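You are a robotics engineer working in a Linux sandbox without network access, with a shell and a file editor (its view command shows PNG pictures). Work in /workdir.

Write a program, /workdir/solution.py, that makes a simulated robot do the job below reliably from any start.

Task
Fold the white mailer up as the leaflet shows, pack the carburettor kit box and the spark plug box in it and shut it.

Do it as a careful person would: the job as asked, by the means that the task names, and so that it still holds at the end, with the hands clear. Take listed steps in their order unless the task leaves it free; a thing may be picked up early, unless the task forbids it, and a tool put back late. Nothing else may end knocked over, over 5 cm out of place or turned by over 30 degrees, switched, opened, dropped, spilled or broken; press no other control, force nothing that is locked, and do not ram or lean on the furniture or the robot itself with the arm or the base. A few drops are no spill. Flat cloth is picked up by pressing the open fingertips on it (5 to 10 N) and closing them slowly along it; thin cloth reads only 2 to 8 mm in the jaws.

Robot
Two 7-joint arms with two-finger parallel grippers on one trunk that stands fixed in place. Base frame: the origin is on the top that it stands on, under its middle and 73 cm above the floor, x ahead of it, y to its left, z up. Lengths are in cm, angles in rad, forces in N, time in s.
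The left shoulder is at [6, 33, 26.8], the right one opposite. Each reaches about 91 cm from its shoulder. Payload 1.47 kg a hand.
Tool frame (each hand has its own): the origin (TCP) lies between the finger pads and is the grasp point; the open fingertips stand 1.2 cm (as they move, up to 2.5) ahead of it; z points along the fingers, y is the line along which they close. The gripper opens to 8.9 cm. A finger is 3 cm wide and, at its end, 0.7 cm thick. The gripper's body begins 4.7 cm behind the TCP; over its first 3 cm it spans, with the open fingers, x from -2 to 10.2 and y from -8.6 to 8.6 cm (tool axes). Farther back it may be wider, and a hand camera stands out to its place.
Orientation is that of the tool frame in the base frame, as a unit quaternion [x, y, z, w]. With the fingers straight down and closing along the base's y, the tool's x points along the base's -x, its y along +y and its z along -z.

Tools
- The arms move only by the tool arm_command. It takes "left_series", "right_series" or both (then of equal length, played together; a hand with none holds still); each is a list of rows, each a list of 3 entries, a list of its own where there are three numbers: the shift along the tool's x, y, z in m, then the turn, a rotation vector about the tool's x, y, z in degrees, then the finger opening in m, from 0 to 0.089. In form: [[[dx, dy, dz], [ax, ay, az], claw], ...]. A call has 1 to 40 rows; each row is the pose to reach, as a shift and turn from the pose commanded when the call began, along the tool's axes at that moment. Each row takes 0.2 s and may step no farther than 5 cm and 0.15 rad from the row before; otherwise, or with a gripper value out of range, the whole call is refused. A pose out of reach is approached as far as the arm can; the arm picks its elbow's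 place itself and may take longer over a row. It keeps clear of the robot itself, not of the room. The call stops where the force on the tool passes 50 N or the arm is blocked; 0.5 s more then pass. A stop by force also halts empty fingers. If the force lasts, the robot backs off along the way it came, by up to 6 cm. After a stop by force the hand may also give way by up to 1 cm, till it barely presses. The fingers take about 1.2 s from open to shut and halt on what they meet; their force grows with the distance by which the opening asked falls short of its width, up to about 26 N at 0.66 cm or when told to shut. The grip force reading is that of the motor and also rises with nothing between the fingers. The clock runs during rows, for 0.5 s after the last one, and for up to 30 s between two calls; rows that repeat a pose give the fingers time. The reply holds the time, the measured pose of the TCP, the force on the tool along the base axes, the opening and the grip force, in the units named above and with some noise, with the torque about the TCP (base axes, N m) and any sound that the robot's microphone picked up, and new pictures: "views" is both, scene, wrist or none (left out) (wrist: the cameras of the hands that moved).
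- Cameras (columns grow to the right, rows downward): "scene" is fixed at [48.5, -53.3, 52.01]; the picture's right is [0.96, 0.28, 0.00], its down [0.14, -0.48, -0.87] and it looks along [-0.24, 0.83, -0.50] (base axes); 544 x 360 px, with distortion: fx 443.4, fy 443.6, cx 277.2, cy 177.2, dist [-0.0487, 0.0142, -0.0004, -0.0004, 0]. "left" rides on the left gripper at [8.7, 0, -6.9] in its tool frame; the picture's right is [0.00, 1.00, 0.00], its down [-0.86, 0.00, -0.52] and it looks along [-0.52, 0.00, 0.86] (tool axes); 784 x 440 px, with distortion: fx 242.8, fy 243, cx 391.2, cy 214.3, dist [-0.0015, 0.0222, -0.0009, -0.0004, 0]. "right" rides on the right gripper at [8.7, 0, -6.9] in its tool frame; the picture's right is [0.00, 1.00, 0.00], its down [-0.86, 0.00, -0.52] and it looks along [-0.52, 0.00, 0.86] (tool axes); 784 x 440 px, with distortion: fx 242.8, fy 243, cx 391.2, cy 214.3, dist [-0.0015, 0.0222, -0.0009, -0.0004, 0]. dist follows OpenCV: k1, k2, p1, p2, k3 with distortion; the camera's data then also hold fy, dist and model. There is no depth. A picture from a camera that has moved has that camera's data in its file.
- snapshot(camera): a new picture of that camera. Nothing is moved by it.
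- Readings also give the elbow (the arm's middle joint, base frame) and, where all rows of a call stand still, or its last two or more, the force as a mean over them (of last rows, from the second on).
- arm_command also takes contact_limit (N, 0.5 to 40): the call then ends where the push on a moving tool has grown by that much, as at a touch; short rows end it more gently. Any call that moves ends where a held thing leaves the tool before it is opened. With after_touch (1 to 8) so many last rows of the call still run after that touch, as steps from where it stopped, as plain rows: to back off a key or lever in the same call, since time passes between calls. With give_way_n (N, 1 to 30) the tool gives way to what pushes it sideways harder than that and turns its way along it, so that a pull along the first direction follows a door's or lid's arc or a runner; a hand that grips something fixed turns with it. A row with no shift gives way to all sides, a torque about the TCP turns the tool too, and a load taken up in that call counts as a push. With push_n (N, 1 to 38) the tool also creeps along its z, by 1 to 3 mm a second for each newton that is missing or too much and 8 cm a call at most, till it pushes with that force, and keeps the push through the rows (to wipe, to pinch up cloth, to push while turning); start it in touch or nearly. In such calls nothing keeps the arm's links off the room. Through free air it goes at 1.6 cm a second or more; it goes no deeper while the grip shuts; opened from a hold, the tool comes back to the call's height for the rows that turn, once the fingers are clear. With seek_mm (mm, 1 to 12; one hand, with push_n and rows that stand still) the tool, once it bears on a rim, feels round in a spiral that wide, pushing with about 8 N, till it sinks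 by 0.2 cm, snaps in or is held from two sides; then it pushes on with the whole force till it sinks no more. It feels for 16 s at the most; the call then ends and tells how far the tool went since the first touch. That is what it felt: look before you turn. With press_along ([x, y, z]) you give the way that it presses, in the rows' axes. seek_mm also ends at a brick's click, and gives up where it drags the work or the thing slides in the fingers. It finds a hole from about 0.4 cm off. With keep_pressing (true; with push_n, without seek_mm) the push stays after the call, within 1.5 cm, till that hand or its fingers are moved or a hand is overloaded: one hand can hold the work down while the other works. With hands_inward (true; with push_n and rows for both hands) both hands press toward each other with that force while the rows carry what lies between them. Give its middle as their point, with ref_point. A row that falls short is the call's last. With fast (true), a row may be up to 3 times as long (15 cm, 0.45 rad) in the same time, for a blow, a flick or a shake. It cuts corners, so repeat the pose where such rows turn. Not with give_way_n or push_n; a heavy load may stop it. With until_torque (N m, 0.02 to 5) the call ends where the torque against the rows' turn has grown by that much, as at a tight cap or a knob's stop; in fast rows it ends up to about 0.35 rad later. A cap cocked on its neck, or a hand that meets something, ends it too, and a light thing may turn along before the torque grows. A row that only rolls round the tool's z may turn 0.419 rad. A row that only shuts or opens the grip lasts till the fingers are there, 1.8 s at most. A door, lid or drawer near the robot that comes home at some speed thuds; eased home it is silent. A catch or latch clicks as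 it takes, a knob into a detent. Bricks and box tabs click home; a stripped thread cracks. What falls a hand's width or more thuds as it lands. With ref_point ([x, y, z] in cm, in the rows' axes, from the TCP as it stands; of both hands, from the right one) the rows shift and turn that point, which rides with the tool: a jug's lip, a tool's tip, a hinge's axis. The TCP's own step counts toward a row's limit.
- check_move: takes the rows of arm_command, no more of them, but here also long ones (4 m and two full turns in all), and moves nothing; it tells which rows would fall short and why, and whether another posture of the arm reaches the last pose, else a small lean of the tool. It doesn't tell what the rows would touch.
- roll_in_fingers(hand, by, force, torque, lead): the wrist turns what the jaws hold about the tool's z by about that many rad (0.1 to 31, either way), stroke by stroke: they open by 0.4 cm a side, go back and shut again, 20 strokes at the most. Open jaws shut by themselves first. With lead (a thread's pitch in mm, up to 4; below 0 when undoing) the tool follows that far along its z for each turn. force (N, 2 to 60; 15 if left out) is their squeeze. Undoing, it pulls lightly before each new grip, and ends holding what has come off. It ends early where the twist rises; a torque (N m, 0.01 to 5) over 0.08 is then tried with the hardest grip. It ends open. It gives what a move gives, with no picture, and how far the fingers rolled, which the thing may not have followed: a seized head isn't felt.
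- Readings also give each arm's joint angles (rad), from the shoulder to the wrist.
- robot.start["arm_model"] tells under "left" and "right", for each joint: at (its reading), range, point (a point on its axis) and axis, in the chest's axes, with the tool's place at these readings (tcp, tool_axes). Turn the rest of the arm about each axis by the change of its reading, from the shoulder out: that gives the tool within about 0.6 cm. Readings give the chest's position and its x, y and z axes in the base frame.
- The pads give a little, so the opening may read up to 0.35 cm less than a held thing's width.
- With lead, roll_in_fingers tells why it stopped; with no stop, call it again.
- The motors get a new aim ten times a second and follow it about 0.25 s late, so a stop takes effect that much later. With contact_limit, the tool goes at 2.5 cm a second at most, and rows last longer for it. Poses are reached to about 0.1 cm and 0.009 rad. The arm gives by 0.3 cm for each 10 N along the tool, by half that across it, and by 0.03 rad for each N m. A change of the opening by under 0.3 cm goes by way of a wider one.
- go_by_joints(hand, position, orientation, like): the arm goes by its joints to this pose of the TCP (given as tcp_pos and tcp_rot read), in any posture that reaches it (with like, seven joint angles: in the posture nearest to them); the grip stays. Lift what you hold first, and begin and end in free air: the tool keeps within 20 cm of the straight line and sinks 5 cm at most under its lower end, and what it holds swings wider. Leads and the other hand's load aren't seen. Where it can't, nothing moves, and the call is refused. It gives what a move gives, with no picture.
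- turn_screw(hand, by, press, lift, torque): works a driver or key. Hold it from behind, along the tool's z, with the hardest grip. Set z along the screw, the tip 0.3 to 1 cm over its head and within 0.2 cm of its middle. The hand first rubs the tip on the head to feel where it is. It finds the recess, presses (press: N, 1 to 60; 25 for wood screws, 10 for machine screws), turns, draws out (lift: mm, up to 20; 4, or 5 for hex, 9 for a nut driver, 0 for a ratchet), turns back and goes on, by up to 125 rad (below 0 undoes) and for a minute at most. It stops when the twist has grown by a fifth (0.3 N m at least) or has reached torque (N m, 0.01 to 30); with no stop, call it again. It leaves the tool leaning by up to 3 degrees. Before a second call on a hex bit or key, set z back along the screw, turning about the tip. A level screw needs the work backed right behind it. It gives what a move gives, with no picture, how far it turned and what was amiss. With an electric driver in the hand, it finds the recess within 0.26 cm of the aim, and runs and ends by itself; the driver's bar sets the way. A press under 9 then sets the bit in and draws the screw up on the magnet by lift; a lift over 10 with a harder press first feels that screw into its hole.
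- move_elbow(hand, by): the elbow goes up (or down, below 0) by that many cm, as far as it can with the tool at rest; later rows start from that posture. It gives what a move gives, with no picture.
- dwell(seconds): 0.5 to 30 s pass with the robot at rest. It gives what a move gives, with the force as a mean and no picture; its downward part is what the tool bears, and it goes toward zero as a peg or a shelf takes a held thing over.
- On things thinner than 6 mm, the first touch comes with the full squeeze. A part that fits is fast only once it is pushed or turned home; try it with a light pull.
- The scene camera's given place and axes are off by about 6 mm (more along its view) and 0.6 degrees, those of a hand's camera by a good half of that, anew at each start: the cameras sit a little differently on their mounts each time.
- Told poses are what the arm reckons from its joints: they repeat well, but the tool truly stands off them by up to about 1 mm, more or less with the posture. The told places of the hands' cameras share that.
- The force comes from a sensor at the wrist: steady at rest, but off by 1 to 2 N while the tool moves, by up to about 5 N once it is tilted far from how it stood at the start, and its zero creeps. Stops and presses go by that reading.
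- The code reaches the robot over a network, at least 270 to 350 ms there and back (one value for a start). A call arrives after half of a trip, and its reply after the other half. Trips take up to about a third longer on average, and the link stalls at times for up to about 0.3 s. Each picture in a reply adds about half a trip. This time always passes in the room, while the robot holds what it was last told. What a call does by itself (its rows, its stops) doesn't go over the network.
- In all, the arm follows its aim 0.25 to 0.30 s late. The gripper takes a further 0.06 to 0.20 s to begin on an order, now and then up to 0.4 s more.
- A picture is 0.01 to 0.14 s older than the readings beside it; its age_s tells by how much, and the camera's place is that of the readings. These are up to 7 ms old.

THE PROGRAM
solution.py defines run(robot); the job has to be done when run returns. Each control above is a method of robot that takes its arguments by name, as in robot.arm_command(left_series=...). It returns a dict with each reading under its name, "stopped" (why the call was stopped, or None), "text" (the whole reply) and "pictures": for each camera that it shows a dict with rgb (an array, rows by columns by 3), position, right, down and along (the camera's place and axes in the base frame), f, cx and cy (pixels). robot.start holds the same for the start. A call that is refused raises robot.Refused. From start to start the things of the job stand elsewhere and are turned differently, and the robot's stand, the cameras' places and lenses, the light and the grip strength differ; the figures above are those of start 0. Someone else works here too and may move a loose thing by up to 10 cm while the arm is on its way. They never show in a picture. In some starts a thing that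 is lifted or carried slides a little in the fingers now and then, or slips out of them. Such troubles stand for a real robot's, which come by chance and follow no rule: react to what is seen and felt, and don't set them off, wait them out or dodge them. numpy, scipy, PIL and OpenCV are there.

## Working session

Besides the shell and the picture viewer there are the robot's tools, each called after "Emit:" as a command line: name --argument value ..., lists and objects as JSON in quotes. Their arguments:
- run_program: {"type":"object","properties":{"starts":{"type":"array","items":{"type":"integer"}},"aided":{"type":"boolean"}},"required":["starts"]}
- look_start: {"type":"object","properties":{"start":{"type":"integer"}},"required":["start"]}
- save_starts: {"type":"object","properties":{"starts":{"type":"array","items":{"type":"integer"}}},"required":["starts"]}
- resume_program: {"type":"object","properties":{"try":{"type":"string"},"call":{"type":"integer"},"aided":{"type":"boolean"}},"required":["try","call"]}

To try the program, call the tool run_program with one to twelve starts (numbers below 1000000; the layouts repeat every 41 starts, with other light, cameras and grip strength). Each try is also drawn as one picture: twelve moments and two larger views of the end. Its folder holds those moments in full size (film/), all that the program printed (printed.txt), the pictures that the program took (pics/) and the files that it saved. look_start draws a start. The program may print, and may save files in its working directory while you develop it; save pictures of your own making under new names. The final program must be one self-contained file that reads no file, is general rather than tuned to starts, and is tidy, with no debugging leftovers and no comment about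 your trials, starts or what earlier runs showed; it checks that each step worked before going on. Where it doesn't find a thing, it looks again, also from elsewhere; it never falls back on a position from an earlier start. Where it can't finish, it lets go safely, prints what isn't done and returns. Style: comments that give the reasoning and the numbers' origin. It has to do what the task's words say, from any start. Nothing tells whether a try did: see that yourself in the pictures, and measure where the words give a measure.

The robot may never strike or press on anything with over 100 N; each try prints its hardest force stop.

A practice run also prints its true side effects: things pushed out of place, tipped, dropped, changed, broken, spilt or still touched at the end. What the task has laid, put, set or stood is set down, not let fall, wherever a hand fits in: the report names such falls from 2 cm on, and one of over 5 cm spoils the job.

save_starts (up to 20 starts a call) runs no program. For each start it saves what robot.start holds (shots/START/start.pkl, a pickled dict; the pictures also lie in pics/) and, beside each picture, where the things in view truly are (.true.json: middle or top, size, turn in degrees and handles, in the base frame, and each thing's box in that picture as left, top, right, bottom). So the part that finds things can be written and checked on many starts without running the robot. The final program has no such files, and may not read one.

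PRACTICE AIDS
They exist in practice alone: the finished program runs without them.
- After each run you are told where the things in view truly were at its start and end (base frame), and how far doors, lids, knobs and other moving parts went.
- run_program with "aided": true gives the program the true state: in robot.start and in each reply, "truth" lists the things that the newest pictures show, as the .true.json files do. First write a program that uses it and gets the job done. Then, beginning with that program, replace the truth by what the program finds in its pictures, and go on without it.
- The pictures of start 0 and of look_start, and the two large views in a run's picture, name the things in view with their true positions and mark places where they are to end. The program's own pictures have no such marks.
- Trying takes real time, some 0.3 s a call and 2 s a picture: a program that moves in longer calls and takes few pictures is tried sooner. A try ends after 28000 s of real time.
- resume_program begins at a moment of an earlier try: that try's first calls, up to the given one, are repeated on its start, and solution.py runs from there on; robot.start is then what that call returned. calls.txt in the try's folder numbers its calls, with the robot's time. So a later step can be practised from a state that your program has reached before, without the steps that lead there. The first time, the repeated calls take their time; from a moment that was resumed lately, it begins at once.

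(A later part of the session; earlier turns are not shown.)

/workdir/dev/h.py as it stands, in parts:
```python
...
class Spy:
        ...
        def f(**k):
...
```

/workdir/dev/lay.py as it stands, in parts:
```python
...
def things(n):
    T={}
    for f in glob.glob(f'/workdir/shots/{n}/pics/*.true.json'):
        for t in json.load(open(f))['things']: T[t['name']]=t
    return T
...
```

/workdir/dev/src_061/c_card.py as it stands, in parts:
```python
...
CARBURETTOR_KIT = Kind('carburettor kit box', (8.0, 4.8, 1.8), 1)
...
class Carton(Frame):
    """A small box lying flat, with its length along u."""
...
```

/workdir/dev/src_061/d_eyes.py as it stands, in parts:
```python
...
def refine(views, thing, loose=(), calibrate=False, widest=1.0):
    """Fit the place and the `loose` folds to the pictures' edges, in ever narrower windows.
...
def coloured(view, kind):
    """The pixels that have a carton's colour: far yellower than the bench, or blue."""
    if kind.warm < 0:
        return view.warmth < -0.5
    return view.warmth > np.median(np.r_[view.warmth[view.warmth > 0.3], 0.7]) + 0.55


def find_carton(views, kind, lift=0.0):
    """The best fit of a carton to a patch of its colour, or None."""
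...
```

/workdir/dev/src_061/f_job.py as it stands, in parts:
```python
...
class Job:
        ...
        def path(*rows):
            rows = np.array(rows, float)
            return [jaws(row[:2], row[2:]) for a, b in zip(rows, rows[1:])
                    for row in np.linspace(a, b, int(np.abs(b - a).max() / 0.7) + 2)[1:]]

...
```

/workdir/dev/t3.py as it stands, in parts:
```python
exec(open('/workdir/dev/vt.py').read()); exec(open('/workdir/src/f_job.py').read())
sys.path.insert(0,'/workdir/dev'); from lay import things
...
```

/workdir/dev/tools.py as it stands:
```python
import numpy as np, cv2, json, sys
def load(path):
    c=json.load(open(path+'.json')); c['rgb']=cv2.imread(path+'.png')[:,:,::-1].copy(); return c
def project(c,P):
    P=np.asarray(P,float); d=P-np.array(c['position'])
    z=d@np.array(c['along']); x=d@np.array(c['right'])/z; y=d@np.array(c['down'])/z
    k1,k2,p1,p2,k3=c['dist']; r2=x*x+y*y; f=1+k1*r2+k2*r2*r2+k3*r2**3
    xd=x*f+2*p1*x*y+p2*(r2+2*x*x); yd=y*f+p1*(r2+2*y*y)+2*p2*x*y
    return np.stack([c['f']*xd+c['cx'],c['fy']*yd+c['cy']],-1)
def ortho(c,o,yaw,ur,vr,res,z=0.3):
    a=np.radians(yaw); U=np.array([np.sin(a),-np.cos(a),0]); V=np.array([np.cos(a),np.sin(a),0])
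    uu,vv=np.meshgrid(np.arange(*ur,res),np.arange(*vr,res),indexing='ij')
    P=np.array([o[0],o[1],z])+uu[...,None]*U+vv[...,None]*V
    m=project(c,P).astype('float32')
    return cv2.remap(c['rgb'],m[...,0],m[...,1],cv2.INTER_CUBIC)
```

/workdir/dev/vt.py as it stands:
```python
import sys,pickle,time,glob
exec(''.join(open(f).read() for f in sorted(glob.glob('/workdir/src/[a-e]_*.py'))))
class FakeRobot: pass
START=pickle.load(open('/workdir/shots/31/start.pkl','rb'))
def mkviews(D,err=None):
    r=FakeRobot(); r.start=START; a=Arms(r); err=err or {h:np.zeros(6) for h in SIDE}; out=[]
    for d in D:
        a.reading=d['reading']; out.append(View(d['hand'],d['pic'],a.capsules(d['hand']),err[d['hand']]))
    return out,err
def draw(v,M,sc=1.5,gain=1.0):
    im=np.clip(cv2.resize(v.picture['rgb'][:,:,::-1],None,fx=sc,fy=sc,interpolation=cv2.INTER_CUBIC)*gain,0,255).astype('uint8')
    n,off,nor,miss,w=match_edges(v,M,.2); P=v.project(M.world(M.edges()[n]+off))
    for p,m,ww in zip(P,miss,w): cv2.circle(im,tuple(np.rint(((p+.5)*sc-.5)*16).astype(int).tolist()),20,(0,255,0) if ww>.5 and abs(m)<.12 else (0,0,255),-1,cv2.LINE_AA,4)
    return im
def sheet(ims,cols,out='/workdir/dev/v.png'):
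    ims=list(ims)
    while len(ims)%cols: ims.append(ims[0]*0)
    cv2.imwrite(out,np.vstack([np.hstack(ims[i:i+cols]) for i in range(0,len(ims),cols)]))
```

Emit:
run_program --starts '[0,1,2,24,32,35]' --aided true

```text
start 0: the program ran to its end; ended at 131 s after 54 calls; force stops 0; side effects: mailer is still touched; picture: runs/062_start0/film.png
truly, at the start (base frame, cm): white mailer middle [24.9, 16.9, 0.2], turned 79.0 degrees; carburettor kit box middle [7.7, 47.9, 0.9], turned -175.0 degrees; white mailer inside top [24.5, 17.0, 0.3], turned 79.0 degrees; spark plug box middle [32.9, -6.4, 1.1], turned -177.0 degrees; blue t-shirt middle [1.7, 80.3, 4.8], its own corners (two of the hem, then the upper outer ends) [[-7.7, 79.4, 0.8], [2.8, 82.2, 0.6], [-6.3, 67.4, 1.6], [-5.2, 86.2, 0.5]], the middle of its top edge [12.7, 77.0, 0.9], 12% lying open; washing basket middle [2.5, 78.0, 4.3], turned 90.0 degrees; white mailer left front ear middle [30.6, 4.3, 0.2], turned to -0.0 degrees (shut 90.0, open 0.0); white mailer front wall middle [33.0, 15.3, 0.2], turned to 0.0 degrees (shut 90.0, open 0.0); white mailer left outer wall middle [22.4, 4.7, 0.2], turned to -0.0 degrees (shut 90.0, open 0.0); white mailer left wall top middle [21.7, 1.3, 0.2], turned to -0.0 degrees (shut 90.0, open 0.0); white mailer left inner wall middle [21.0, -2.1, 0.2], turned to -0.0 degrees (shut 90.0, open 0.0); white mailer right front ear middle [35.1, 26.3, 0.2], turned to -0.0 degrees (shut 90.0, open 0.0)
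truly, at the end (base frame, cm): white mailer middle [24.9, 17.1, 0.2], turned 79.0 degrees; carburettor kit box middle [26.1, 50.0, 0.9], turned 180.0 degrees; white mailer inside top [24.5, 17.2, 0.3], turned 79.0 degrees; white mailer left outer wall middle [22.4, 4.8, 0.2], turned to 0.0 degrees (shut 90.0, open 0.0); white mailer back wall middle [16.7, 18.7, 0.2], turned to 0.0 degrees (shut 90.0, open 0.0); white mailer left back ear middle [14.7, 7.7, 0.2], turned to 0.0 degrees (shut 90.0, open 0.0); white mailer left wall top middle [21.7, 1.4, 0.2], turned to -0.0 degrees (shut 90.0, open 0.0); white mailer front wall middle [33.0, 15.4, 0.2], turned to 0.0 degrees (shut 90.0, open 0.0); white mailer left front ear middle [30.7, 4.4, 0.2], turned to 0.0 degrees (shut 90.0, open 0.0); white mailer left inner wall middle [21.0, -1.9, 0.2], turned to -0.0 degrees (shut 90.0, open 0.0); white mailer lid middle [8.8, 20.4, 0.2], turned to -0.0 degrees (shut 90.0, open 0.0); white mailer left lid wing middle [6.7, 10.1, 0.2], turned to 0.0 degrees (shut 90.0, open 0.0); white mailer right back ear middle [19.1, 29.7, 0.2], turned to 0.0 degrees (shut 90.0, open 0.0); white mailer right outer wall middle [27.4, 29.3, 0.2], turned to 0.0 degrees (shut 90.0, open 0.0); white mailer right front ear middle [35.1, 26.5, 0.2], turned to -0.0 degrees (shut 90.0, open 0.0); white mailer right lid wing middle [10.9, 30.7, 0.2], turned to 0.0 degrees (shut 90.0, open 0.0)
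truly, parts that move: white mailer left front ear turns from 90 (shut) to 0 (open) degrees: -0 at the start, -0 to -0 on the way, 0 at the end; white mailer front wall turns from 90 (shut) to 0 (open) degrees: 0 at the start, 0 to 0 on the way, 0 at the end; white mailer left outer wall turns from 90 (shut) to 0 (open) degrees: -0 at the start, -0 to -0 on the way, 0 at the end; white mailer left wall top turns from 90 (shut) to 0 (open) degrees: -0 at the start, -0 to -0 on the way, -0 at the end; white mailer left inner wall turns from 90 (shut) to 0 (open) degrees: -0 at the start, -0 to -0 on the way, -0 at the end; white mailer right front ear turns from 90 (shut) to 0 (open) degrees: -0 at the start, -0 to -0 on the way, -0 at the end; white mailer right inner wall turns from 90 (shut) to 0 (open) degrees: -0 at the start, -0 to -0 on the way, -0 at the end; white mailer right wall top turns from 90 (shut) to 0 (open) degrees: -0 at the start, -0 to -0 on the way, -0 at the end
20 survey sup 0.87 at [24.9, 16.9] 79 err u0.06 v-0.09 y-0.6
{'carb': [0.1, -0.2], 'spar': [0.2, -0.1]}
FAILED in grip_front_wall 54 a hand cannot reach its place

start 1: the program ran to its end; ended at 103 s after 45 calls; force stops 0; side effects: none; picture: runs/062_start1/film.png
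truly, at the start (base frame, cm): white mailer middle [26.4, 7.4, 0.2], turned 118.0 degrees; carburettor kit box middle [23.2, 38.8, 0.9], turned -95.0 degrees; white mailer inside top [26.0, 7.2, 0.3], turned 118.0 degrees; spark plug box middle [24.5, -28.0, 1.1], turned 97.0 degrees; white mailer left inner wall middle [35.5, -9.8, 0.2], turned to -0.0 degrees (shut 90.0, open 0.0); white mailer left front ear middle [38.9, 1.2, 0.2], turned to -0.0 degrees (shut 90.0, open 0.0); white mailer left wall top middle [33.9, -6.8, 0.2], turned to -0.0 degrees (shut 90.0, open 0.0); white mailer left outer wall middle [32.2, -3.7, 0.2], turned to -0.0 degrees (shut 90.0, open 0.0); white mailer right front ear middle [28.3, 21.1, 0.2], turned to -0.0 degrees (shut 90.0, open 0.0); white mailer front wall middle [33.7, 11.2, 0.2], turned to 0.0 degrees (shut 90.0, open 0.0); white mailer left back ear middle [24.5, -6.4, 0.2], turned to 0.0 degrees (shut 90.0, open 0.0); white mailer right outer wall middle [20.5, 18.4, 0.2], turned to -0.0 degrees (shut 90.0, open 0.0); white mailer right wall top middle [18.9, 21.5, 0.2], turned to -0.0 degrees (shut 90.0, open 0.0); white mailer right inner wall middle [17.3, 24.5, 0.2], turned to -0.0 degrees (shut 90.0, open 0.0); white mailer left lid wing middle [16.8, -9.6, 0.2], turned to 0.0 degrees (shut 90.0, open 0.0); white mailer right back ear middle [13.9, 13.5, 0.2], turned to 0.0 degrees (shut 90.0, open 0.0)
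truly, at the end (base frame, cm): white mailer middle [26.4, 7.4, 0.2], turned 118.0 degrees; carburettor kit box middle [23.2, 38.8, 0.9], turned -95.0 degrees; white mailer inside top [26.0, 7.2, 0.3], turned 118.0 degrees; spark plug box middle [24.5, -28.0, 1.1], turned 97.0 degrees; white mailer right front ear middle [28.3, 21.1, 0.2], turned to -0.0 degrees (shut 90.0, open 0.0); white mailer right inner wall middle [17.3, 24.5, 0.2], turned to -0.0 degrees (shut 90.0, open 0.0); white mailer right wall top middle [18.9, 21.5, 0.2], turned to -0.0 degrees (shut 90.0, open 0.0); white mailer right outer wall middle [20.5, 18.4, 0.2], turned to -0.0 degrees (shut 90.0, open 0.0); white mailer front wall middle [33.7, 11.2, 0.2], turned to 0.0 degrees (shut 90.0, open 0.0); white mailer left inner wall middle [35.5, -9.8, 0.2], turned to -0.0 degrees (shut 90.0, open 0.0); white mailer right back ear middle [13.9, 13.5, 0.2], turned to 0.0 degrees (shut 90.0, open 0.0); white mailer left wall top middle [33.9, -6.8, 0.2], turned to -0.0 degrees (shut 90.0, open 0.0); white mailer left lid wing middle [16.8, -9.6, 0.2], turned to 0.0 degrees (shut 90.0, open 0.0); white mailer left back ear middle [24.5, -6.4, 0.2], turned to 0.0 degrees (shut 90.0, open 0.0); white mailer left outer wall middle [32.2, -3.7, 0.2], turned to -0.0 degrees (shut 90.0, open 0.0); washing basket middle [2.5, 58.0, 4.3], turned 90.0 degrees
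truly, parts that move: white mailer left inner wall turns from 90 (shut) to 0 (open) degrees: -0 at the start, -0 to -0 on the way, -0 at the end; white mailer left front ear turns from 90 (shut) to 0 (open) degrees: -0 at the start, -0 to -0 on the way, -0 at the end; white mailer left wall top turns from 90 (shut) to 0 (open) degrees: -0 at the start, -0 to -0 on the way, -0 at the end; white mailer left outer wall turns from 90 (shut) to 0 (open) degrees: -0 at the start, -0 to -0 on the way, -0 at the end; white mailer right front ear turns from 90 (shut) to 0 (open) degrees: -0 at the start, -0 to -0 on the way, -0 at the end; white mailer front wall turns from 90 (shut) to 0 (open) degrees: 0 at the start, 0 to 0 on the way, 0 at the end; white mailer left back ear turns from 90 (shut) to 0 (open) degrees: 0 at the start, 0 to 0 on the way, 0 at the end; white mailer right outer wall turns from 90 (shut) to 0 (open) degrees: -0 at the start, -0 to -0 on the way, -0 at the end
20 survey sup 0.91 at [26.4, 7.4] 118 err u0.00 v-0.15 y-0.1
{'carb': [0.1, -0.2], 'spar': [-0.0, -0.0]}
FAILED in make_room 45 the carburettor kit box cannot be gripped

start 2: the program ran to its end; ended at 634 s after 257 calls; force stops 0; side effects: none; picture: runs/062_start2/film.png
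truly, at the start (base frame, cm): white mailer middle [26.8, 2.5, 0.2], turned 100.0 degrees; carburettor kit box middle [21.4, 33.0, 0.9], turned -119.0 degrees; white mailer inside top [26.4, 2.4, 0.3], turned 100.0 degrees; spark plug box middle [29.9, -39.1, 1.1], turned 143.0 degrees; white mailer left front ear middle [36.9, -7.1, 0.2], turned to -0.0 degrees (shut 90.0, open 0.0); white mailer left inner wall middle [30.3, -16.6, 0.2], turned to -0.0 degrees (shut 90.0, open 0.0); white mailer left wall top middle [29.7, -13.2, 0.2], turned to -0.0 degrees (shut 90.0, open 0.0); white mailer left outer wall middle [29.1, -9.8, 0.2], turned to -0.0 degrees (shut 90.0, open 0.0); white mailer right front ear middle [32.8, 15.0, 0.2], turned to -0.0 degrees (shut 90.0, open 0.0); white mailer front wall middle [34.9, 4.0, 0.2], turned to 0.0 degrees (shut 90.0, open 0.0); white mailer left back ear middle [20.8, -10.1, 0.2], turned to 0.0 degrees (shut 90.0, open 0.0); white mailer right outer wall middle [24.5, 14.8, 0.2], turned to -0.0 degrees (shut 90.0, open 0.0); white mailer right wall top middle [23.9, 18.2, 0.2], turned to -0.0 degrees (shut 90.0, open 0.0); white mailer right inner wall middle [23.3, 21.5, 0.2], turned to -0.0 degrees (shut 90.0, open 0.0); white mailer right back ear middle [16.8, 12.1, 0.2], turned to 0.0 degrees (shut 90.0, open 0.0); white mailer back wall middle [18.6, 1.0, 0.2], turned to -0.0 degrees (shut 90.0, open 0.0)
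truly, at the end (base frame, cm): white mailer left wall top middle [27.1, -12.4, 6.4], turned to 93.5 degrees (shut 90.0, open 0.0); white mailer left outer wall middle [27.1, -12.7, 3.3], turned to 89.6 degrees (shut 90.0, open 0.0); white mailer left front ear middle [30.2, -12.3, 3.4], turned to 89.4 degrees (shut 90.0, open 0.0); white mailer left lid wing middle [26.9, -11.6, 3.9], turned to 88.2 degrees (shut 90.0, open 0.0); white mailer left inner wall middle [27.1, -12.0, 3.3], turned to 86.6 degrees (shut 90.0, open 0.0); white mailer right wall top middle [27.0, 5.7, 6.5], turned to 90.4 degrees (shut 90.0, open 0.0); white mailer right outer wall middle [27.0, 6.0, 3.3], turned to 89.6 degrees (shut 90.0, open 0.0); white mailer right front ear middle [30.2, 5.7, 3.4], turned to 89.4 degrees (shut 90.0, open 0.0); white mailer right inner wall middle [27.0, 5.3, 3.4], turned to 89.0 degrees (shut 90.0, open 0.0); white mailer right lid wing middle [26.9, 4.9, 3.9], turned to 89.0 degrees (shut 90.0, open 0.0); white mailer lid middle [27.0, -3.3, 6.2], turned to 91.4 degrees (shut 90.0, open 0.0); white mailer front wall middle [32.5, -3.3, 3.3], turned to 84.6 degrees (shut 90.0, open 0.0); white mailer tuck flap middle [31.9, -3.3, 3.2], turned to 88.0 degrees (shut 90.0, open 0.0); white mailer back wall middle [22.0, -3.4, 3.3], turned to 91.2 degrees (shut 90.0, open 0.0); washing basket middle [2.5, 58.0, 4.3], turned 90.0 degrees; blue t-shirt middle [1.7, 60.3, 4.8], its own corners (two of the hem, then the upper outer ends) [[-7.7, 59.4, 0.8], [2.8, 62.2, 0.6], [-6.3, 47.4, 1.6], [-5.2, 66.2, 0.5]], the middle of its top edge [12.7, 57.0, 0.9], 12% lying open
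truly, parts that move: white mailer left front ear turns from 90 (shut) to 0 (open) degrees: -0 at the start, -0 to 170 on the way, 89.4 at the end; white mailer left inner wall turns from 90 (shut) to 0 (open) degrees: -0 at the start, -0 to 109.6 on the way, 86.6 at the end; white mailer left wall top turns from 90 (shut) to 0 (open) degrees: -0 at the start, -0 to 98.7 on the way, 93.5 at the end; white mailer left outer wall turns from 90 (shut) to 0 (open) degrees: -0 at the start, -2.7 to 90.5 on the way, 89.6 at the end; white mailer right front ear turns from 90 (shut) to 0 (open) degrees: -0 at the start, -0 to 168.4 on the way, 89.4 at the end; white mailer front wall turns from 90 (shut) to 0 (open) degrees: 0 at the start, -22.5 to 112 on the way, 84.6 at the end; white mailer left back ear turns from 90 (shut) to 0 (open) degrees: 0 at the start, -3 to 171.3 on the way, 89.5 at the end; white mailer right outer wall turns from 90 (shut) to 0 (open) degrees: -0 at the start, -0 to 90.6 on the way, 89.6 at the end
rvey sup 0.89 at [26.8, 2.5] 100 err u-0.02 v-0.02 y0.3
{'carb': [0.1, 0.1], 'spar': [-0.1, 0.1]}
43 grip_front_wall sup 0.92 at [26.9, 2.5] 100 err u-0.02 v-0.00 y0.2 front=-0/0
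61 crease_walls sup 0.79 at [26.8, 12.0] 160 err u-0.03 v-0.02 y-0.1
81 regrip_front_wall sup 0.81 at [26.5, 1.3] 112 err u-0.00 v-0.02 y-0.4 front=57/58 back=73/73
87 hold_front_upright sup 0.81 at [26.6, 1.2] 112 err u-0.03 v0.08 y-0.4 back=73/73
95 clasp_ears sup 0.88 at [26.5, 1.2] 112 err u0.03 v0.04 y-0.5 back=69/69 fe-=99/97
99 clasp_ears sup 0.86 at [26.8, 1.3] 112 err u-0.10 v-0.03 y-0.3 back=87/87
105 first_side sup 0.69 at [26.5, -2.8] 67 err u-0.04 v-0.22 y-0.2 front=89/88 back=88/87
144 second_side sup 0.53 at [26.4, 1.0] 112 err u-0.02 v0.14 y-0.7 front=89/89 back=88/88 t+=90/94 i+=90/86
! 163 ['dtogether:1445', 'press_top:1233'] ['stopped in row 4 (right hand): the held thing left the tool; the commanded pose is now the measured one']
! 164 ['dtogether:1445', 'dtogether:1445'] ['stopped in row 7 (right hand): the held thing left the tool; the commanded pose is now the measured one']
! 165 ['dtogether:1445', 'dtogether:1445'] ['stopped in row 7 (right hand): the held thing left the tool; the commanded pose is now the measured one']
! 166 ['dtogether:1445', 'dtogether:1445'] ['stopped in row 6 (right hand): the held thing left the tool; the commanded pose is now the measured one']
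181 second_side sup 0.78 at [26.4, 1.3] 112 err u-0.08 v-0.08 y-0.4 t-=90/94 i-=90/85
193 put_in sup 0.81 at [26.4, 1.3] 112 err u-0.13 v-0.19 y-0.3 lid=-6/0 t-=90/94 i-=90/85
208 put_in sup 0.76 at [26.4, 1.3] 112 err u-0.13 v0.05 y-0.4 lid=-3/0 t-=90/94 i-=90/85
217 crease_tuck sup 0.75 at [26.5, 1.1] 112 err u-0.03 v-0.12 y-0.3 lid=-1/0 t-=90/94
222 crease_tuck sup 0.88 at [26.7, 1.0] 112 err u-0.27 v-0.14 y-0.5 lid=1/-0 tuck=0/0 t-=90/94
234 enter_wings sup 0.66 at [27.3, 0.2] 91 err u0.01 v-0.00 y-0.4 lid=7/6 tuck=40/40 t-=90/94 i-=90/85
! 242 ['dtogether:1445', 'shut_lid:1374'] ['stopped in row 18 (right hand): the held thing left the tool; the commanded pose is now the measured one']
! 244 ['dtogether:1445', 'shut_lid:1375'] ['stopped in row 8 (right hand): the held thing left the tool; the commanded pose is now the measured one']
! 245 ['dtogether:1445', 'dtogether:1445'] ['stopped in row 1 (right hand): the held thing left the tool; the commanded pose is now the measured one']
255 shut_lid sup 0.73 at [27.0, -3.3] 90 err u0.08 v-0.04 y-0.2 lid=91/91 t-=90/94 i-=90/87
ALL DONE 633.5

start 24: the program ran to its end; ended at 117 s after 49 calls; force stops 0; side effects: none; picture: runs/062_start24/film.png
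truly, at the start (base frame, cm): white mailer middle [23.2, 19.5, 0.2], turned 55.0 degrees; carburettor kit box middle [24.8, 44.7, 0.9], turned -118.0 degrees; white mailer inside top [22.9, 19.7, 0.3], turned 55.0 degrees; spark plug box middle [9.5, -20.4, 1.1], turned -119.0 degrees; blue t-shirt middle [1.7, 70.3, 4.8], its own corners (two of the hem, then the upper outer ends) [[-7.7, 69.4, 0.8], [2.8, 72.2, 0.6], [-6.3, 57.4, 1.6], [-5.2, 76.2, 0.5]], the middle of its top edge [12.7, 67.0, 0.9], 12% lying open; washing basket middle [2.5, 68.0, 4.3], turned 90.0 degrees; white mailer front wall middle [30.0, 14.8, 0.2], turned to 0.0 degrees (shut 90.0, open 0.0); white mailer left front ear middle [23.4, 5.6, 0.2], turned to -0.0 degrees (shut 90.0, open 0.0); white mailer right front ear middle [36.4, 24.0, 0.2], turned to -0.0 degrees (shut 90.0, open 0.0); white mailer left outer wall middle [16.0, 9.3, 0.2], turned to -0.0 degrees (shut 90.0, open 0.0); white mailer left wall top middle [14.0, 6.4, 0.2], turned to -0.0 degrees (shut 90.0, open 0.0)
truly, at the end (base frame, cm): white mailer middle [23.2, 19.5, 0.2], turned 55.0 degrees; carburettor kit box middle [25.9, 50.0, 0.9], turned -180.0 degrees; white mailer inside top [22.9, 19.7, 0.3], turned 55.0 degrees; spark plug box middle [26.1, -34.0, 1.1], turned -180.0 degrees; white mailer back wall middle [16.4, 24.3, 0.2], turned to -0.0 degrees (shut 90.0, open 0.0); white mailer left outer wall middle [16.0, 9.3, 0.2], turned to -0.0 degrees (shut 90.0, open 0.0); white mailer left back ear middle [10.1, 15.0, 0.2], turned to 0.0 degrees (shut 90.0, open 0.0); white mailer left wall top middle [14.0, 6.4, 0.2], turned to -0.0 degrees (shut 90.0, open 0.0); white mailer front wall middle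 [30.0, 14.8, 0.2], turned to 0.0 degrees (shut 90.0, open 0.0); white mailer left front ear middle [23.4, 5.6, 0.2], turned to -0.0 degrees (shut 90.0, open 0.0); white mailer left inner wall middle [12.1, 3.6, 0.2], turned to -0.0 degrees (shut 90.0, open 0.0); white mailer lid middle [9.7, 28.9, 0.2], turned to -0.0 degrees (shut 90.0, open 0.0); white mailer left lid wing middle [3.7, 20.3, 0.2], turned to 0.0 degrees (shut 90.0, open 0.0); white mailer right back ear middle [23.0, 33.4, 0.2], turned to 0.0 degrees (shut 90.0, open 0.0); white mailer right outer wall middle [30.4, 29.7, 0.2], turned to -0.0 degrees (shut 90.0, open 0.0); white mailer right wall top middle [32.4, 32.6, 0.2], turned to -0.0 degrees (shut 90.0, open 0.0)
truly, parts that move: white mailer front wall turns from 90 (shut) to 0 (open) degrees: 0 at the start, 0 to 0 on the way, 0 at the end; white mailer left front ear turns from 90 (shut) to 0 (open) degrees: -0 at the start, -0 to -0 on the way, -0 at the end; white mailer right front ear turns from 90 (shut) to 0 (open) degrees: -0 at the start, -0 to -0 on the way, -0 at the end; white mailer left outer wall turns from 90 (shut) to 0 (open) degrees: -0 at the start, -0 to -0 on the way, -0 at the end; white mailer left wall top turns from 90 (shut) to 0 (open) degrees: -0 at the start, -0 to -0 on the way, -0 at the end; white mailer right wall top turns from 90 (shut) to 0 (open) degrees: -0 at the start, -0 to -0 on the way, -0 at the end; white mailer right inner wall turns from 90 (shut) to 0 (open) degrees: -0 at the start, -0 to -0 on the way, -0 at the end; white mailer right outer wall turns from 90 (shut) to 0 (open) degrees: -0 at the start, -0 to -0 on the way, -0 at the end
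20 survey sup 0.92 at [23.2, 19.5] 55 err u0.10 v0.06 y-0.1
{'carb': [0.2, 0.0], 'spar': [-0.1, 0.0]}
REFUSED ['grip_front_wall:1041', 'run:1459'] it found no way there; nothing moved
REFUSED ['grip_front_wall:1041', 'run:1459'] it found no way there; nothing moved
FAILED in grip_front_wall 47 the left hand cannot go to [32.  8. 17.]

start 32: the program ran to its end; ended at 63 s after 22 calls; force stops 1, the hardest at 50 N; side effects: wash basket is still touched; picture: runs/062_start32/film.png
truly, at the start (base frame, cm): white mailer middle [22.5, 28.1, 0.2], turned 71.0 degrees; carburettor kit box middle [21.1, 54.7, 0.9], turned 125.0 degrees; white mailer inside top [22.1, 28.2, 0.3], turned 71.0 degrees; spark plug box middle [15.1, -0.8, 1.1], turned 100.0 degrees; blue t-shirt middle [1.7, 80.3, 4.8], its own corners (two of the hem, then the upper outer ends) [[-7.7, 79.4, 0.8], [2.7, 82.2, 0.6], [-6.4, 67.4, 1.6], [-5.2, 86.2, 0.5]], the middle of its top edge [12.7, 77.0, 0.9], 12% lying open; washing basket middle [2.5, 78.0, 4.3], turned 90.0 degrees; white mailer left front ear middle [26.5, 14.7, 0.2], turned to -0.0 degrees (shut 90.0, open 0.0); white mailer front wall middle [30.3, 25.3, 0.2], turned to 0.0 degrees (shut 90.0, open 0.0); white mailer right lid wing middle [10.5, 43.4, 0.2], turned to 0.0 degrees (shut 90.0, open 0.0); white mailer left wall top middle [17.2, 13.0, 0.2], turned to -0.0 degrees (shut 90.0, open 0.0); white mailer left outer wall middle [18.4, 16.3, 0.2], turned to -0.0 degrees (shut 90.0, open 0.0)
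truly, at the end (base frame, cm): white mailer middle [22.5, 28.1, 0.2], turned 71.0 degrees; carburettor kit box middle [21.1, 54.7, 0.9], turned 125.0 degrees; white mailer inside top [22.1, 28.2, 0.3], turned 71.0 degrees; spark plug box middle [15.1, -0.8, 1.1], turned 100.0 degrees; white mailer right inner wall middle [29.0, 46.3, 0.2], turned to -0.0 degrees (shut 90.0, open 0.0); white mailer right back ear middle [18.6, 41.4, 0.2], turned to 0.0 degrees (shut 90.0, open 0.0); white mailer right wall top middle [27.8, 43.1, 0.2], turned to -0.0 degrees (shut 90.0, open 0.0); white mailer right lid wing middle [10.5, 43.4, 0.2], turned to 0.0 degrees (shut 90.0, open 0.0); white mailer right outer wall middle [26.7, 39.8, 0.2], turned to -0.0 degrees (shut 90.0, open 0.0); white mailer right front ear middle [34.0, 35.9, 0.2], turned to -0.0 degrees (shut 90.0, open 0.0); white mailer back wall middle [14.7, 30.8, 0.2], turned to -0.0 degrees (shut 90.0, open 0.0); white mailer lid middle [7.0, 33.5, 0.2], turned to -0.0 degrees (shut 90.0, open 0.0); washing basket middle [2.5, 78.0, 4.2], turned 90.0 degrees; white mailer tuck flap middle [-0.3, 36.1, 0.2], turned to -0.0 degrees (shut 90.0, open 0.0); blue t-shirt middle [1.7, 80.3, 4.8], its own corners (two of the hem, then the upper outer ends) [[-7.7, 79.4, 0.7], [2.8, 82.1, 0.5], [-6.3, 67.3, 1.6], [-5.2, 86.2, 0.5]], the middle of its top edge [12.8, 77.0, 0.9], 12% lying open; white mailer front wall middle [30.3, 25.3, 0.2], turned to 0.0 degrees (shut 90.0, open 0.0)
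truly, parts that move: white mailer left front ear turns from 90 (shut) to 0 (open) degrees: -0 at the start, -0 to -0 on the way, -0 at the end; white mailer front wall turns from 90 (shut) to 0 (open) degrees: 0 at the start, 0 to 0 on the way, 0 at the end; white mailer right lid wing turns from 90 (shut) to 0 (open) degrees: 0 at the start, 0 to 0 on the way, 0 at the end; white mailer left wall top turns from 90 (shut) to 0 (open) degrees: -0 at the start, -0 to -0 on the way, -0 at the end; white mailer left outer wall turns from 90 (shut) to 0 (open) degrees: -0 at the start, -0 to -0 on the way, -0 at the end; white mailer right front ear turns from 90 (shut) to 0 (open) degrees: -0 at the start, -0 to -0 on the way, -0 at the end; white mailer right outer wall turns from 90 (shut) to 0 (open) degrees: -0 at the start, -0 to -0 on the way, -0 at the end; white mailer right wall top turns from 90 (shut) to 0 (open) degrees: -0 at the start, -0 to -0 on the way, -0 at the end
18 survey sup 0.89 at [22.5, 28.1] 71 err u0.08 v-0.16 y-0.5
{'carb': [0.1, -0.2], 'spar': [0.0, -0.1]}
! 22 ['dtogether:1445', 'pick:868'] ['stopped in row 4 (left hand): the force on the tool passed its limit at 50 N (the readings are from after the ']
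FAILED in make_room 22 stopped in row 4 (left hand): the force on the tool passed its limit at 50 N (the readings are from after the stop); the commanded pose is now the measured one

start 35: the program ran to its end; ended at 91 s after 37 calls; force stops 0; side effects: none; picture: runs/062_start35/film.png
truly, at the start (base frame, cm): white mailer middle [15.6, 7.8, 0.2], turned 62.0 degrees; carburettor kit box middle [18.0, 49.0, 0.9], turned -85.0 degrees; white mailer inside top [15.3, 8.0, 0.3], turned 62.0 degrees; spark plug box middle [18.8, -28.4, 1.1], turned 137.0 degrees; blue t-shirt middle [-3.3, 65.3, 4.8], its own corners (two of the hem, then the upper outer ends) [[-12.7, 64.4, 0.8], [-2.3, 67.2, 0.6], [-11.4, 52.4, 1.6], [-10.2, 71.2, 0.5]], the middle of its top edge [7.7, 62.0, 0.9], 12% lying open; washing basket middle [-2.5, 63.0, 4.3], turned 90.0 degrees; white mailer right front ear middle [28.1, 13.9, 0.2], turned to -0.0 degrees (shut 90.0, open 0.0); white mailer front wall middle [22.9, 3.9, 0.2], turned to 0.0 degrees (shut 90.0, open 0.0); white mailer right wall top middle [23.1, 21.9, 0.2], turned to -0.0 degrees (shut 90.0, open 0.0); white mailer right outer wall middle [21.5, 18.8, 0.2], turned to -0.0 degrees (shut 90.0, open 0.0); white mailer right inner wall middle [24.7, 24.9, 0.2], turned to -0.0 degrees (shut 90.0, open 0.0); white mailer left front ear middle [17.5, -6.0, 0.2], turned to -0.0 degrees (shut 90.0, open 0.0)
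truly, at the end (base frame, cm): white mailer middle [15.6, 7.8, 0.2], turned 62.0 degrees; carburettor kit box middle [18.0, 49.0, 0.9], turned -85.0 degrees; white mailer inside top [15.3, 8.0, 0.3], turned 62.0 degrees; spark plug box middle [26.1, -33.9, 1.1], turned 180.0 degrees; white mailer back wall middle [8.3, 11.7, 0.2], turned to -0.0 degrees (shut 90.0, open 0.0); white mailer front wall middle [22.9, 3.9, 0.2], turned to 0.0 degrees (shut 90.0, open 0.0); white mailer right outer wall middle [21.5, 18.8, 0.2], turned to -0.0 degrees (shut 90.0, open 0.0); white mailer left outer wall middle [9.8, -3.3, 0.2], turned to -0.0 degrees (shut 90.0, open 0.0); white mailer right back ear middle [13.7, 21.5, 0.2], turned to 0.0 degrees (shut 90.0, open 0.0); white mailer right front ear middle [28.1, 13.9, 0.2], turned to -0.0 degrees (shut 90.0, open 0.0); white mailer left back ear middle [3.1, 1.7, 0.2], turned to 0.0 degrees (shut 90.0, open 0.0); white mailer left front ear middle [17.5, -6.0, 0.2], turned to -0.0 degrees (shut 90.0, open 0.0); white mailer right wall top middle [23.1, 21.9, 0.2], turned to -0.0 degrees (shut 90.0, open 0.0); white mailer left wall top middle [8.1, -6.3, 0.2], turned to -0.0 degrees (shut 90.0, open 0.0); white mailer lid middle [1.1, 15.5, 0.2], turned to -0.0 degrees (shut 90.0, open 0.0); white mailer right inner wall middle [24.7, 24.9, 0.2], turned to -0.0 degrees (shut 90.0, open 0.0)
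truly, parts that move: white mailer right front ear turns from 90 (shut) to 0 (open) degrees: -0 at the start, -0 to -0 on the way, -0 at the end; white mailer front wall turns from 90 (shut) to 0 (open) degrees: 0 at the start, 0 to 0 on the way, 0 at the end; white mailer right wall top turns from 90 (shut) to 0 (open) degrees: -0 at the start, -0 to -0 on the way, -0 at the end; white mailer right outer wall turns from 90 (shut) to 0 (open) degrees: -0 at the start, -0 to -0 on the way, -0 at the end; white mailer right inner wall turns from 90 (shut) to 0 (open) degrees: -0 at the start, -0 to -0 on the way, -0 at the end; white mailer left front ear turns from 90 (shut) to 0 (open) degrees: -0 at the start, -0 to -0 on the way, -0 at the end; white mailer right back ear turns from 90 (shut) to 0 (open) degrees: 0 at the start, 0 to 0 on the way, 0 at the end; white mailer right lid wing turns from 90 (shut) to 0 (open) degrees: 0 at the start, 0 to 0 on the way, 0 at the end
20 survey sup 0.84 at [15.6, 7.8] 62 err u0.19 v0.01 y-0.1
{'carb': [0.3, -0.1], 'spar': [-0.1, 0.2]}
REFUSED ['grip_front_wall:1041', 'run:1459'] it found no way there; nothing moved
REFUSED ['grip_front_wall:1041', 'run:1459'] it found no way there; nothing moved
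FAILED in grip_front_wall 35 the left hand cannot go to [25. -3. 17.]
```

```bash
cd /workdir && for n in 0 1 32; do echo == $n; tail -9 runs/062_start$n/log.txt | cut -c1-330 | sed 's/"[a-z]* joints allow[^"]*"//'; done; python - <<'E'
import sys; sys.path.insert(0,'dev')
from lay import things
for n in range(41):
    T=things(n)
    print(n,[(k[:9],t['centre'][:2],t.get('size')if n<3 else'') for k,t in T.items() if 'mailer' not in k and 'shirt' not in k and 'plug' not in k])
E
```

```text
== 0
46 114.9 dtogether:1445 grip_front_wall:1040 r[21.5, 12.41, 16.35] F[0.2, -0.3, -0.1] w0.0 q4=2.121 q7=0.082 el[8.0, -25.0, 55.0] []
47 117.9 grip_front_wall:1041 run:1459 l[37.33, 9.21, 16.65] F[0.1, 0.2, 0.1] w8.88 q4=2.325 q7=-1.171 el[8.0, 32.0, 57.0] []
48 120.5 dtogether:1445 grip_front_wall:1041 l[37.32, 9.2, 16.64] F[0.0, 0.2, -0.1] w3.24 q4=2.325 q7=-1.171 el[8.0, 32.0, 57.0] []
49 122.1 dtogether:1445 press:983 r[21.59, 12.34, 5.79] F[0.0, 0.1, 0.1] w0.0 q4=2.208 q7=0.159 el[10.0, -20.0, 53.0] []
50 124.2 dtogether:1445 press:984 r[21.59, 12.35, 3.54] F[-0.2, -0.1, 0.0] w0.0 q4=2.211 q7=0.183 el[10.0, -19.0, 52.0] []
51 126.2 dtogether:1445 press:988 r[21.58, 12.46, 2.71] F[0.0, -2.4, 5.9] w0.0 q4=2.208 q7=0.194 el[10.0, -18.0, 52.0] []
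52 127.9 dtogether:1445 press:988 r[21.59, 12.47, 2.67] F[-1.3, -6.1, 16.9] w0.0 q4=2.208 q7=0.195 el[10.0, -18.0, 52.0] []
53 129.5 dtogether:1445 press:988 r[21.59, 12.49, 2.66] F[-2.4, -9.6, 23.8] w0.0 q4=2.206 q7=0.197 el[10.0, -18.0, 52.0] []
54 130.9 dtogether:1445 press:988 r[21.59, 12.55, 2.66] F[-2.9, -11.7, 28.2] w0.0 q4=2.204 q7=0.199 el[10.0, -18.0, 52.0] []
== 1
35 87.4 home:771 pick:876 l[29.99, 36.0, 24.01] F[0.1, -0.3, 0.2] w8.89 q4=2.681 q7=-0.12 el[-12.0, 31.0, 50.0] []
36 89.1 pick:861 park:914 l[26.82, 39.79, 17.35] F[0.0, -0.2, -0.1] w8.89 q4=2.609 q7=-0.232 el[-2.0, 31.0, 56.0] []
37 90.6 dtogether:1445 pick:862 l[25.51, 39.93, 11.6] F[0.1, 0.4, 0.3] w8.89 q4=2.738 q7=-0.218 el[0.0, 32.0, 56.0] []
39 93.0 dtogether:1445 pick:875 l[28.91, 39.68, 22.8] F[-0.3, 0.0, 0.0] w8.89 q4=2.433 q7=-0.234 el[-1.0, 32.0, 56.0] []
40 94.5 home:771 pick:876 l[29.98, 36.0, 23.95] F[0.3, 0.2, 0.1] w8.89 q4=2.684 q7=-0.119 el[-12.0, 31.0, 50.0] []
41 97.2 pick:861 park:914 l[23.96, 48.44, 16.25] F[0.6, 0.5, -0.1] w8.89 q4=2.498 q7=0.37 el[5.0, 32.0, 56.0] []
42 98.7 dtogether:1445 pick:862 l[23.85, 46.57, 10.85] F[-0.1, 0.1, -0.1] w8.89 q4=2.615 q7=0.337 el[6.0, 34.0, 57.0] []
44 101.0 dtogether:1445 pick:875 l[24.21, 51.43, 21.13] F[0.4, -0.2, -0.3] w8.89 q4=2.33 q7=0.382 el[5.0, 33.0, 57.0] []
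45 103.1 home:771 pick:876 l[30.02, 35.97, 23.98] F[0.1, 0.3, -0.3] w8.89 q4=2.683 q7=-0.119 el[-12.0, 31.0, 50.0] []
== 32
11 23.7 home:771 survey:785 l[29.98, 36.01, 24.0] F[-0.3, -0.2, 0.2] w8.9 q4=2.683 q7=-0.124 el[-12.0, 31.0, 50.0] []
12 27.0 dtogether:1445 survey:783 r[30.0, 4.08, 12.96] F[0.3, -0.3, 0.2] w8.9 q4=2.293 q7=1.059 el[11.0, -28.0, 56.0] []
14 31.4 dtogether:1445 survey:783 r[27.02, 8.06, 19.99] F[0.7, -0.3, 0.1] w8.9 q4=2.405 q7=-0.895 el[3.0, -31.0, 56.0] []
16 35.7 dtogether:1445 survey:783 r[32.01, 10.01, 14.01] F[0.4, 0.0, -0.2] w8.9 q4=1.695 q7=-2.285 el[22.0, -23.0, 50.0] []
18 39.9 home:771 survey:785 r[29.97, -35.98, 23.94] F[0.9, 0.0, 0.1] w8.9 q4=2.686 q7=-0.117 el[-12.0, -31.0, 50.0] []
== make_room 18 39.9
19 58.4 pick:861 park:914 l[18.25, 58.63, 17.32] F[-0.3, -0.5, -2.1] w8.9 q4=2.541 q7=0.695 el[4.0, 29.0, 56.0] []
20 59.9 dtogether:1445 pick:862 l[19.0, 57.58, 11.59] F[-0.4, -0.3, -1.8] w8.9 q4=2.649 q7=0.649 el[5.0, 31.0, 56.0] []
22 62.7 dtogether:1445 pick:868 l[20.44, 55.77, 6.54] F[0.0, -1.1, -0.6] w6.78 q4=2.738 q7=0.609 el[6.0, 34.0, 57.0] [, 'stops so far: 1, the hardest at 50 N', 'stopped in row 4 (left hand): the force on the tool passed its limit at 50 N (the readings are from afte
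0 [('carburett', [7.7, 47.9], [8.0, 4.8, 1.8]), ('washing b', [2.5, 78.0], [30.0, 23.0, 8.5])]
1 [('carburett', [23.2, 38.8], [8.0, 4.8, 1.8])]
2 [('carburett', [21.4, 33.0], [8.0, 4.8, 1.8])]
3 [('carburett', [29.2, 39.2], ''), ('washing b', [2.5, 58.0], ''), ('hand clea', [-31.0, 56.0], '')]
4 [('carburett', [25.9, 45.0], ''), ('washing b', [2.5, 63.0], '')]
5 [('carburett', [29.2, 47.1], ''), ('washing b', [2.5, 68.0], '')]
6 [('carburett', [17.2, 30.4], '')]
7 [('carburett', [6.0, 47.3], ''), ('washing b', [2.5, 78.0], '')]
8 [('carburett', [15.0, 54.4], ''), ('washing b', [2.5, 78.0], ''), ('hand clea', [-31.0, 76.0], '')]
9 [('carburett', [25.2, 39.4], '')]
10 [('carburett', [21.2, -31.5], ''), ('leaflet', [51.9, 5.0], ''), ('grease ti', [67.0, -39.0], '')]
11 [('carburett', [14.1, 57.1], ''), ('washing b', [2.5, 78.0], '')]
12 [('carburett', [25.3, 32.6], '')]
13 [('carburett', [17.1, 23.5], '')]
14 [('carburett', [4.6, 50.0], ''), ('washing b', [2.5, 78.0], '')]
15 [('carburett', [22.7, 38.0], '')]
16 [('carburett', [22.3, 45.8], ''), ('washing b', [-2.5, 63.0], '')]
17 [('carburett', [31.4, 37.6], '')]
18 [('carburett', [23.4, 39.9], ''), ('washing b', [-2.5, 63.0], '')]
19 [('carburett', [18.9, 30.2], '')]
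20 [('carburett', [31.6, 56.8], '')]
21 [('carburett', [22.8, 40.3], ''), ('washing b', [-2.5, 63.0], '')]
22 [('carburett', [14.5, 49.8], ''), ('washing b', [-2.5, 73.0], '')]
23 [('carburett', [26.8, -1.5], ''), ('leaflet', [52.3, 22.4], ''), ('grease ti', [67.0, -19.0], ''), ('blue tray', [29.5, 104.0], '')]
24 [('carburett', [24.8, 44.7], ''), ('washing b', [2.5, 68.0], '')]
25 [('carburett', [17.9, 48.4], ''), ('washing b', [-2.5, 73.0], '')]
26 [('carburett', [15.9, 46.2], ''), ('washing b', [2.5, 68.0], '')]
27 [('carburett', [19.9, 34.6], '')]
28 [('carburett', [23.8, 29.7], '')]
29 [('carburett', [29.0, 36.7], '')]
30 [('carburett', [3.9, 53.9], ''), ('washing b', [-7.5, 78.0], '')]
31 [('carburett', [17.3, 37.9], ''), ('washing b', [-2.5, 63.0], '')]
32 [('carburett', [21.1, 54.7], ''), ('washing b', [2.5, 78.0], '')]
33 [('carburett', [19.5, 53.9], ''), ('washing b', [-2.5, 68.0], '')]
34 [('carburett', [21.0, 59.3], ''), ('washing b', [-2.5, 73.0], '')]
35 [('carburett', [18.0, 49.0], ''), ('washing b', [-2.5, 63.0], '')]
36 [('carburett', [13.6, 23.1], '')]
37 [('carburett', [28.5, 46.0], ''), ('washing b', [-2.5, 73.0], '')]
38 [('carburett', [12.8, -7.5], ''), ('leaflet', [52.1, 15.8], ''), ('grease ti', [67.0, -19.0], '')]
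39 [('carburett', [35.2, 35.0], '')]
40 [('carburett', [18.9, 32.7], ''), ('washing b', [2.5, 68.0], '')]
```

View /workdir/runs/062_start32/film.png

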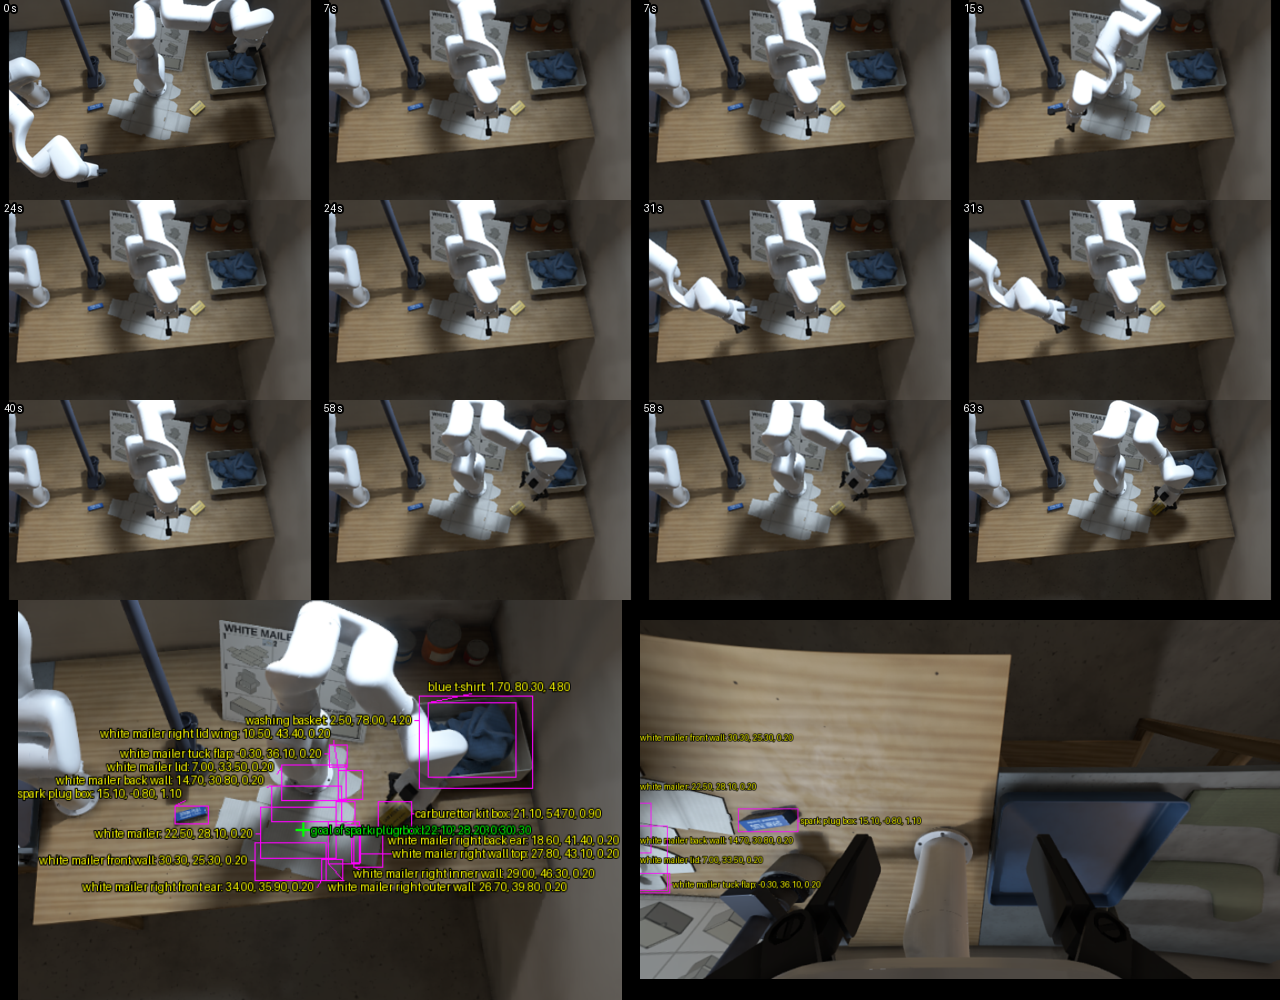

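```bash
cd /workdir && python - <<'E'
import re
s=open('dev/vt.py').read()
s=s.replace("        a.reading=d['reading'];","        if d['pic']['rgb'].ndim<3: d['pic']['rgb']=cv2.imdecode(d['pic']['rgb'],1)\n        a.reading=d['reading'];")
s+='''
def load(run): return pickle.load(open(f'/workdir/runs/{run}/data.pkl','rb'))
def view_of(d): return mkviews([d],{d['hand']:d['err'].copy()})[0][0]
'''
open('dev/vt.py','w').write(s)
E
cat > dev/t5.py <<'E'
exec(open('/workdir/dev/vt.py').read())
ims=[]
for d in load('062_start1')[8:]:
    v=view_of(d); c=find_carton([v],CARBURETTOR_KIT); t=d['truth'].get('carburettor kit box')
    print(d['call'],d['where'],c and (c.o.round(1),round(c.yaw),round(c.support,2)),t and (t['centre'],t['yaw']))
    T=Carton(23.2,38.8,-5,CARBURETTOR_KIT); f=refine([v],T,widest=.5); print('   from truth',f.o.round(1),round(f.yaw),round(f.support,2))
    ims+=[draw(v,c or T,.8),cv2.resize(np.dstack([np.uint8(coloured(v,CARBURETTOR_KIT))*255]*3),None,fx=.8,fy=.8)]
sheet(ims[:8],2)
E
python dev/t5.py
```

```text
23 pick (array([21.8, 40.1,  0. ]), 85, np.float32(0.5)) ([23.2, 38.8, 0.9], -95.0)
   from truth [23.2 38.4  0. ] -5 0.98
28 pick (array([23.1, 38.6,  0. ]), -5, np.float32(0.93)) ([23.2, 38.8, 0.9], -95.0)
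   from truth [23.1 38.6  0. ] -5 0.93
33 pick (array([21.8, 40.2,  0. ]), 85, np.float32(0.56)) ([23.2, 38.8, 0.9], -95.0)
   from truth [23.3 38.5  0. ] -5 0.98
38 pick (array([23.2, 38.6,  0. ]), -5, np.float32(0.91)) ([23.2, 38.8, 0.9], -95.0)
   from truth [23.2 38.6  0. ] -5 0.91
43 pick (array([21.8, 40.2,  0. ]), 86, np.float32(0.53)) ([23.2, 38.8, 0.9], -95.0)
   from truth [23.2 38.5  0. ] -5 0.98
```

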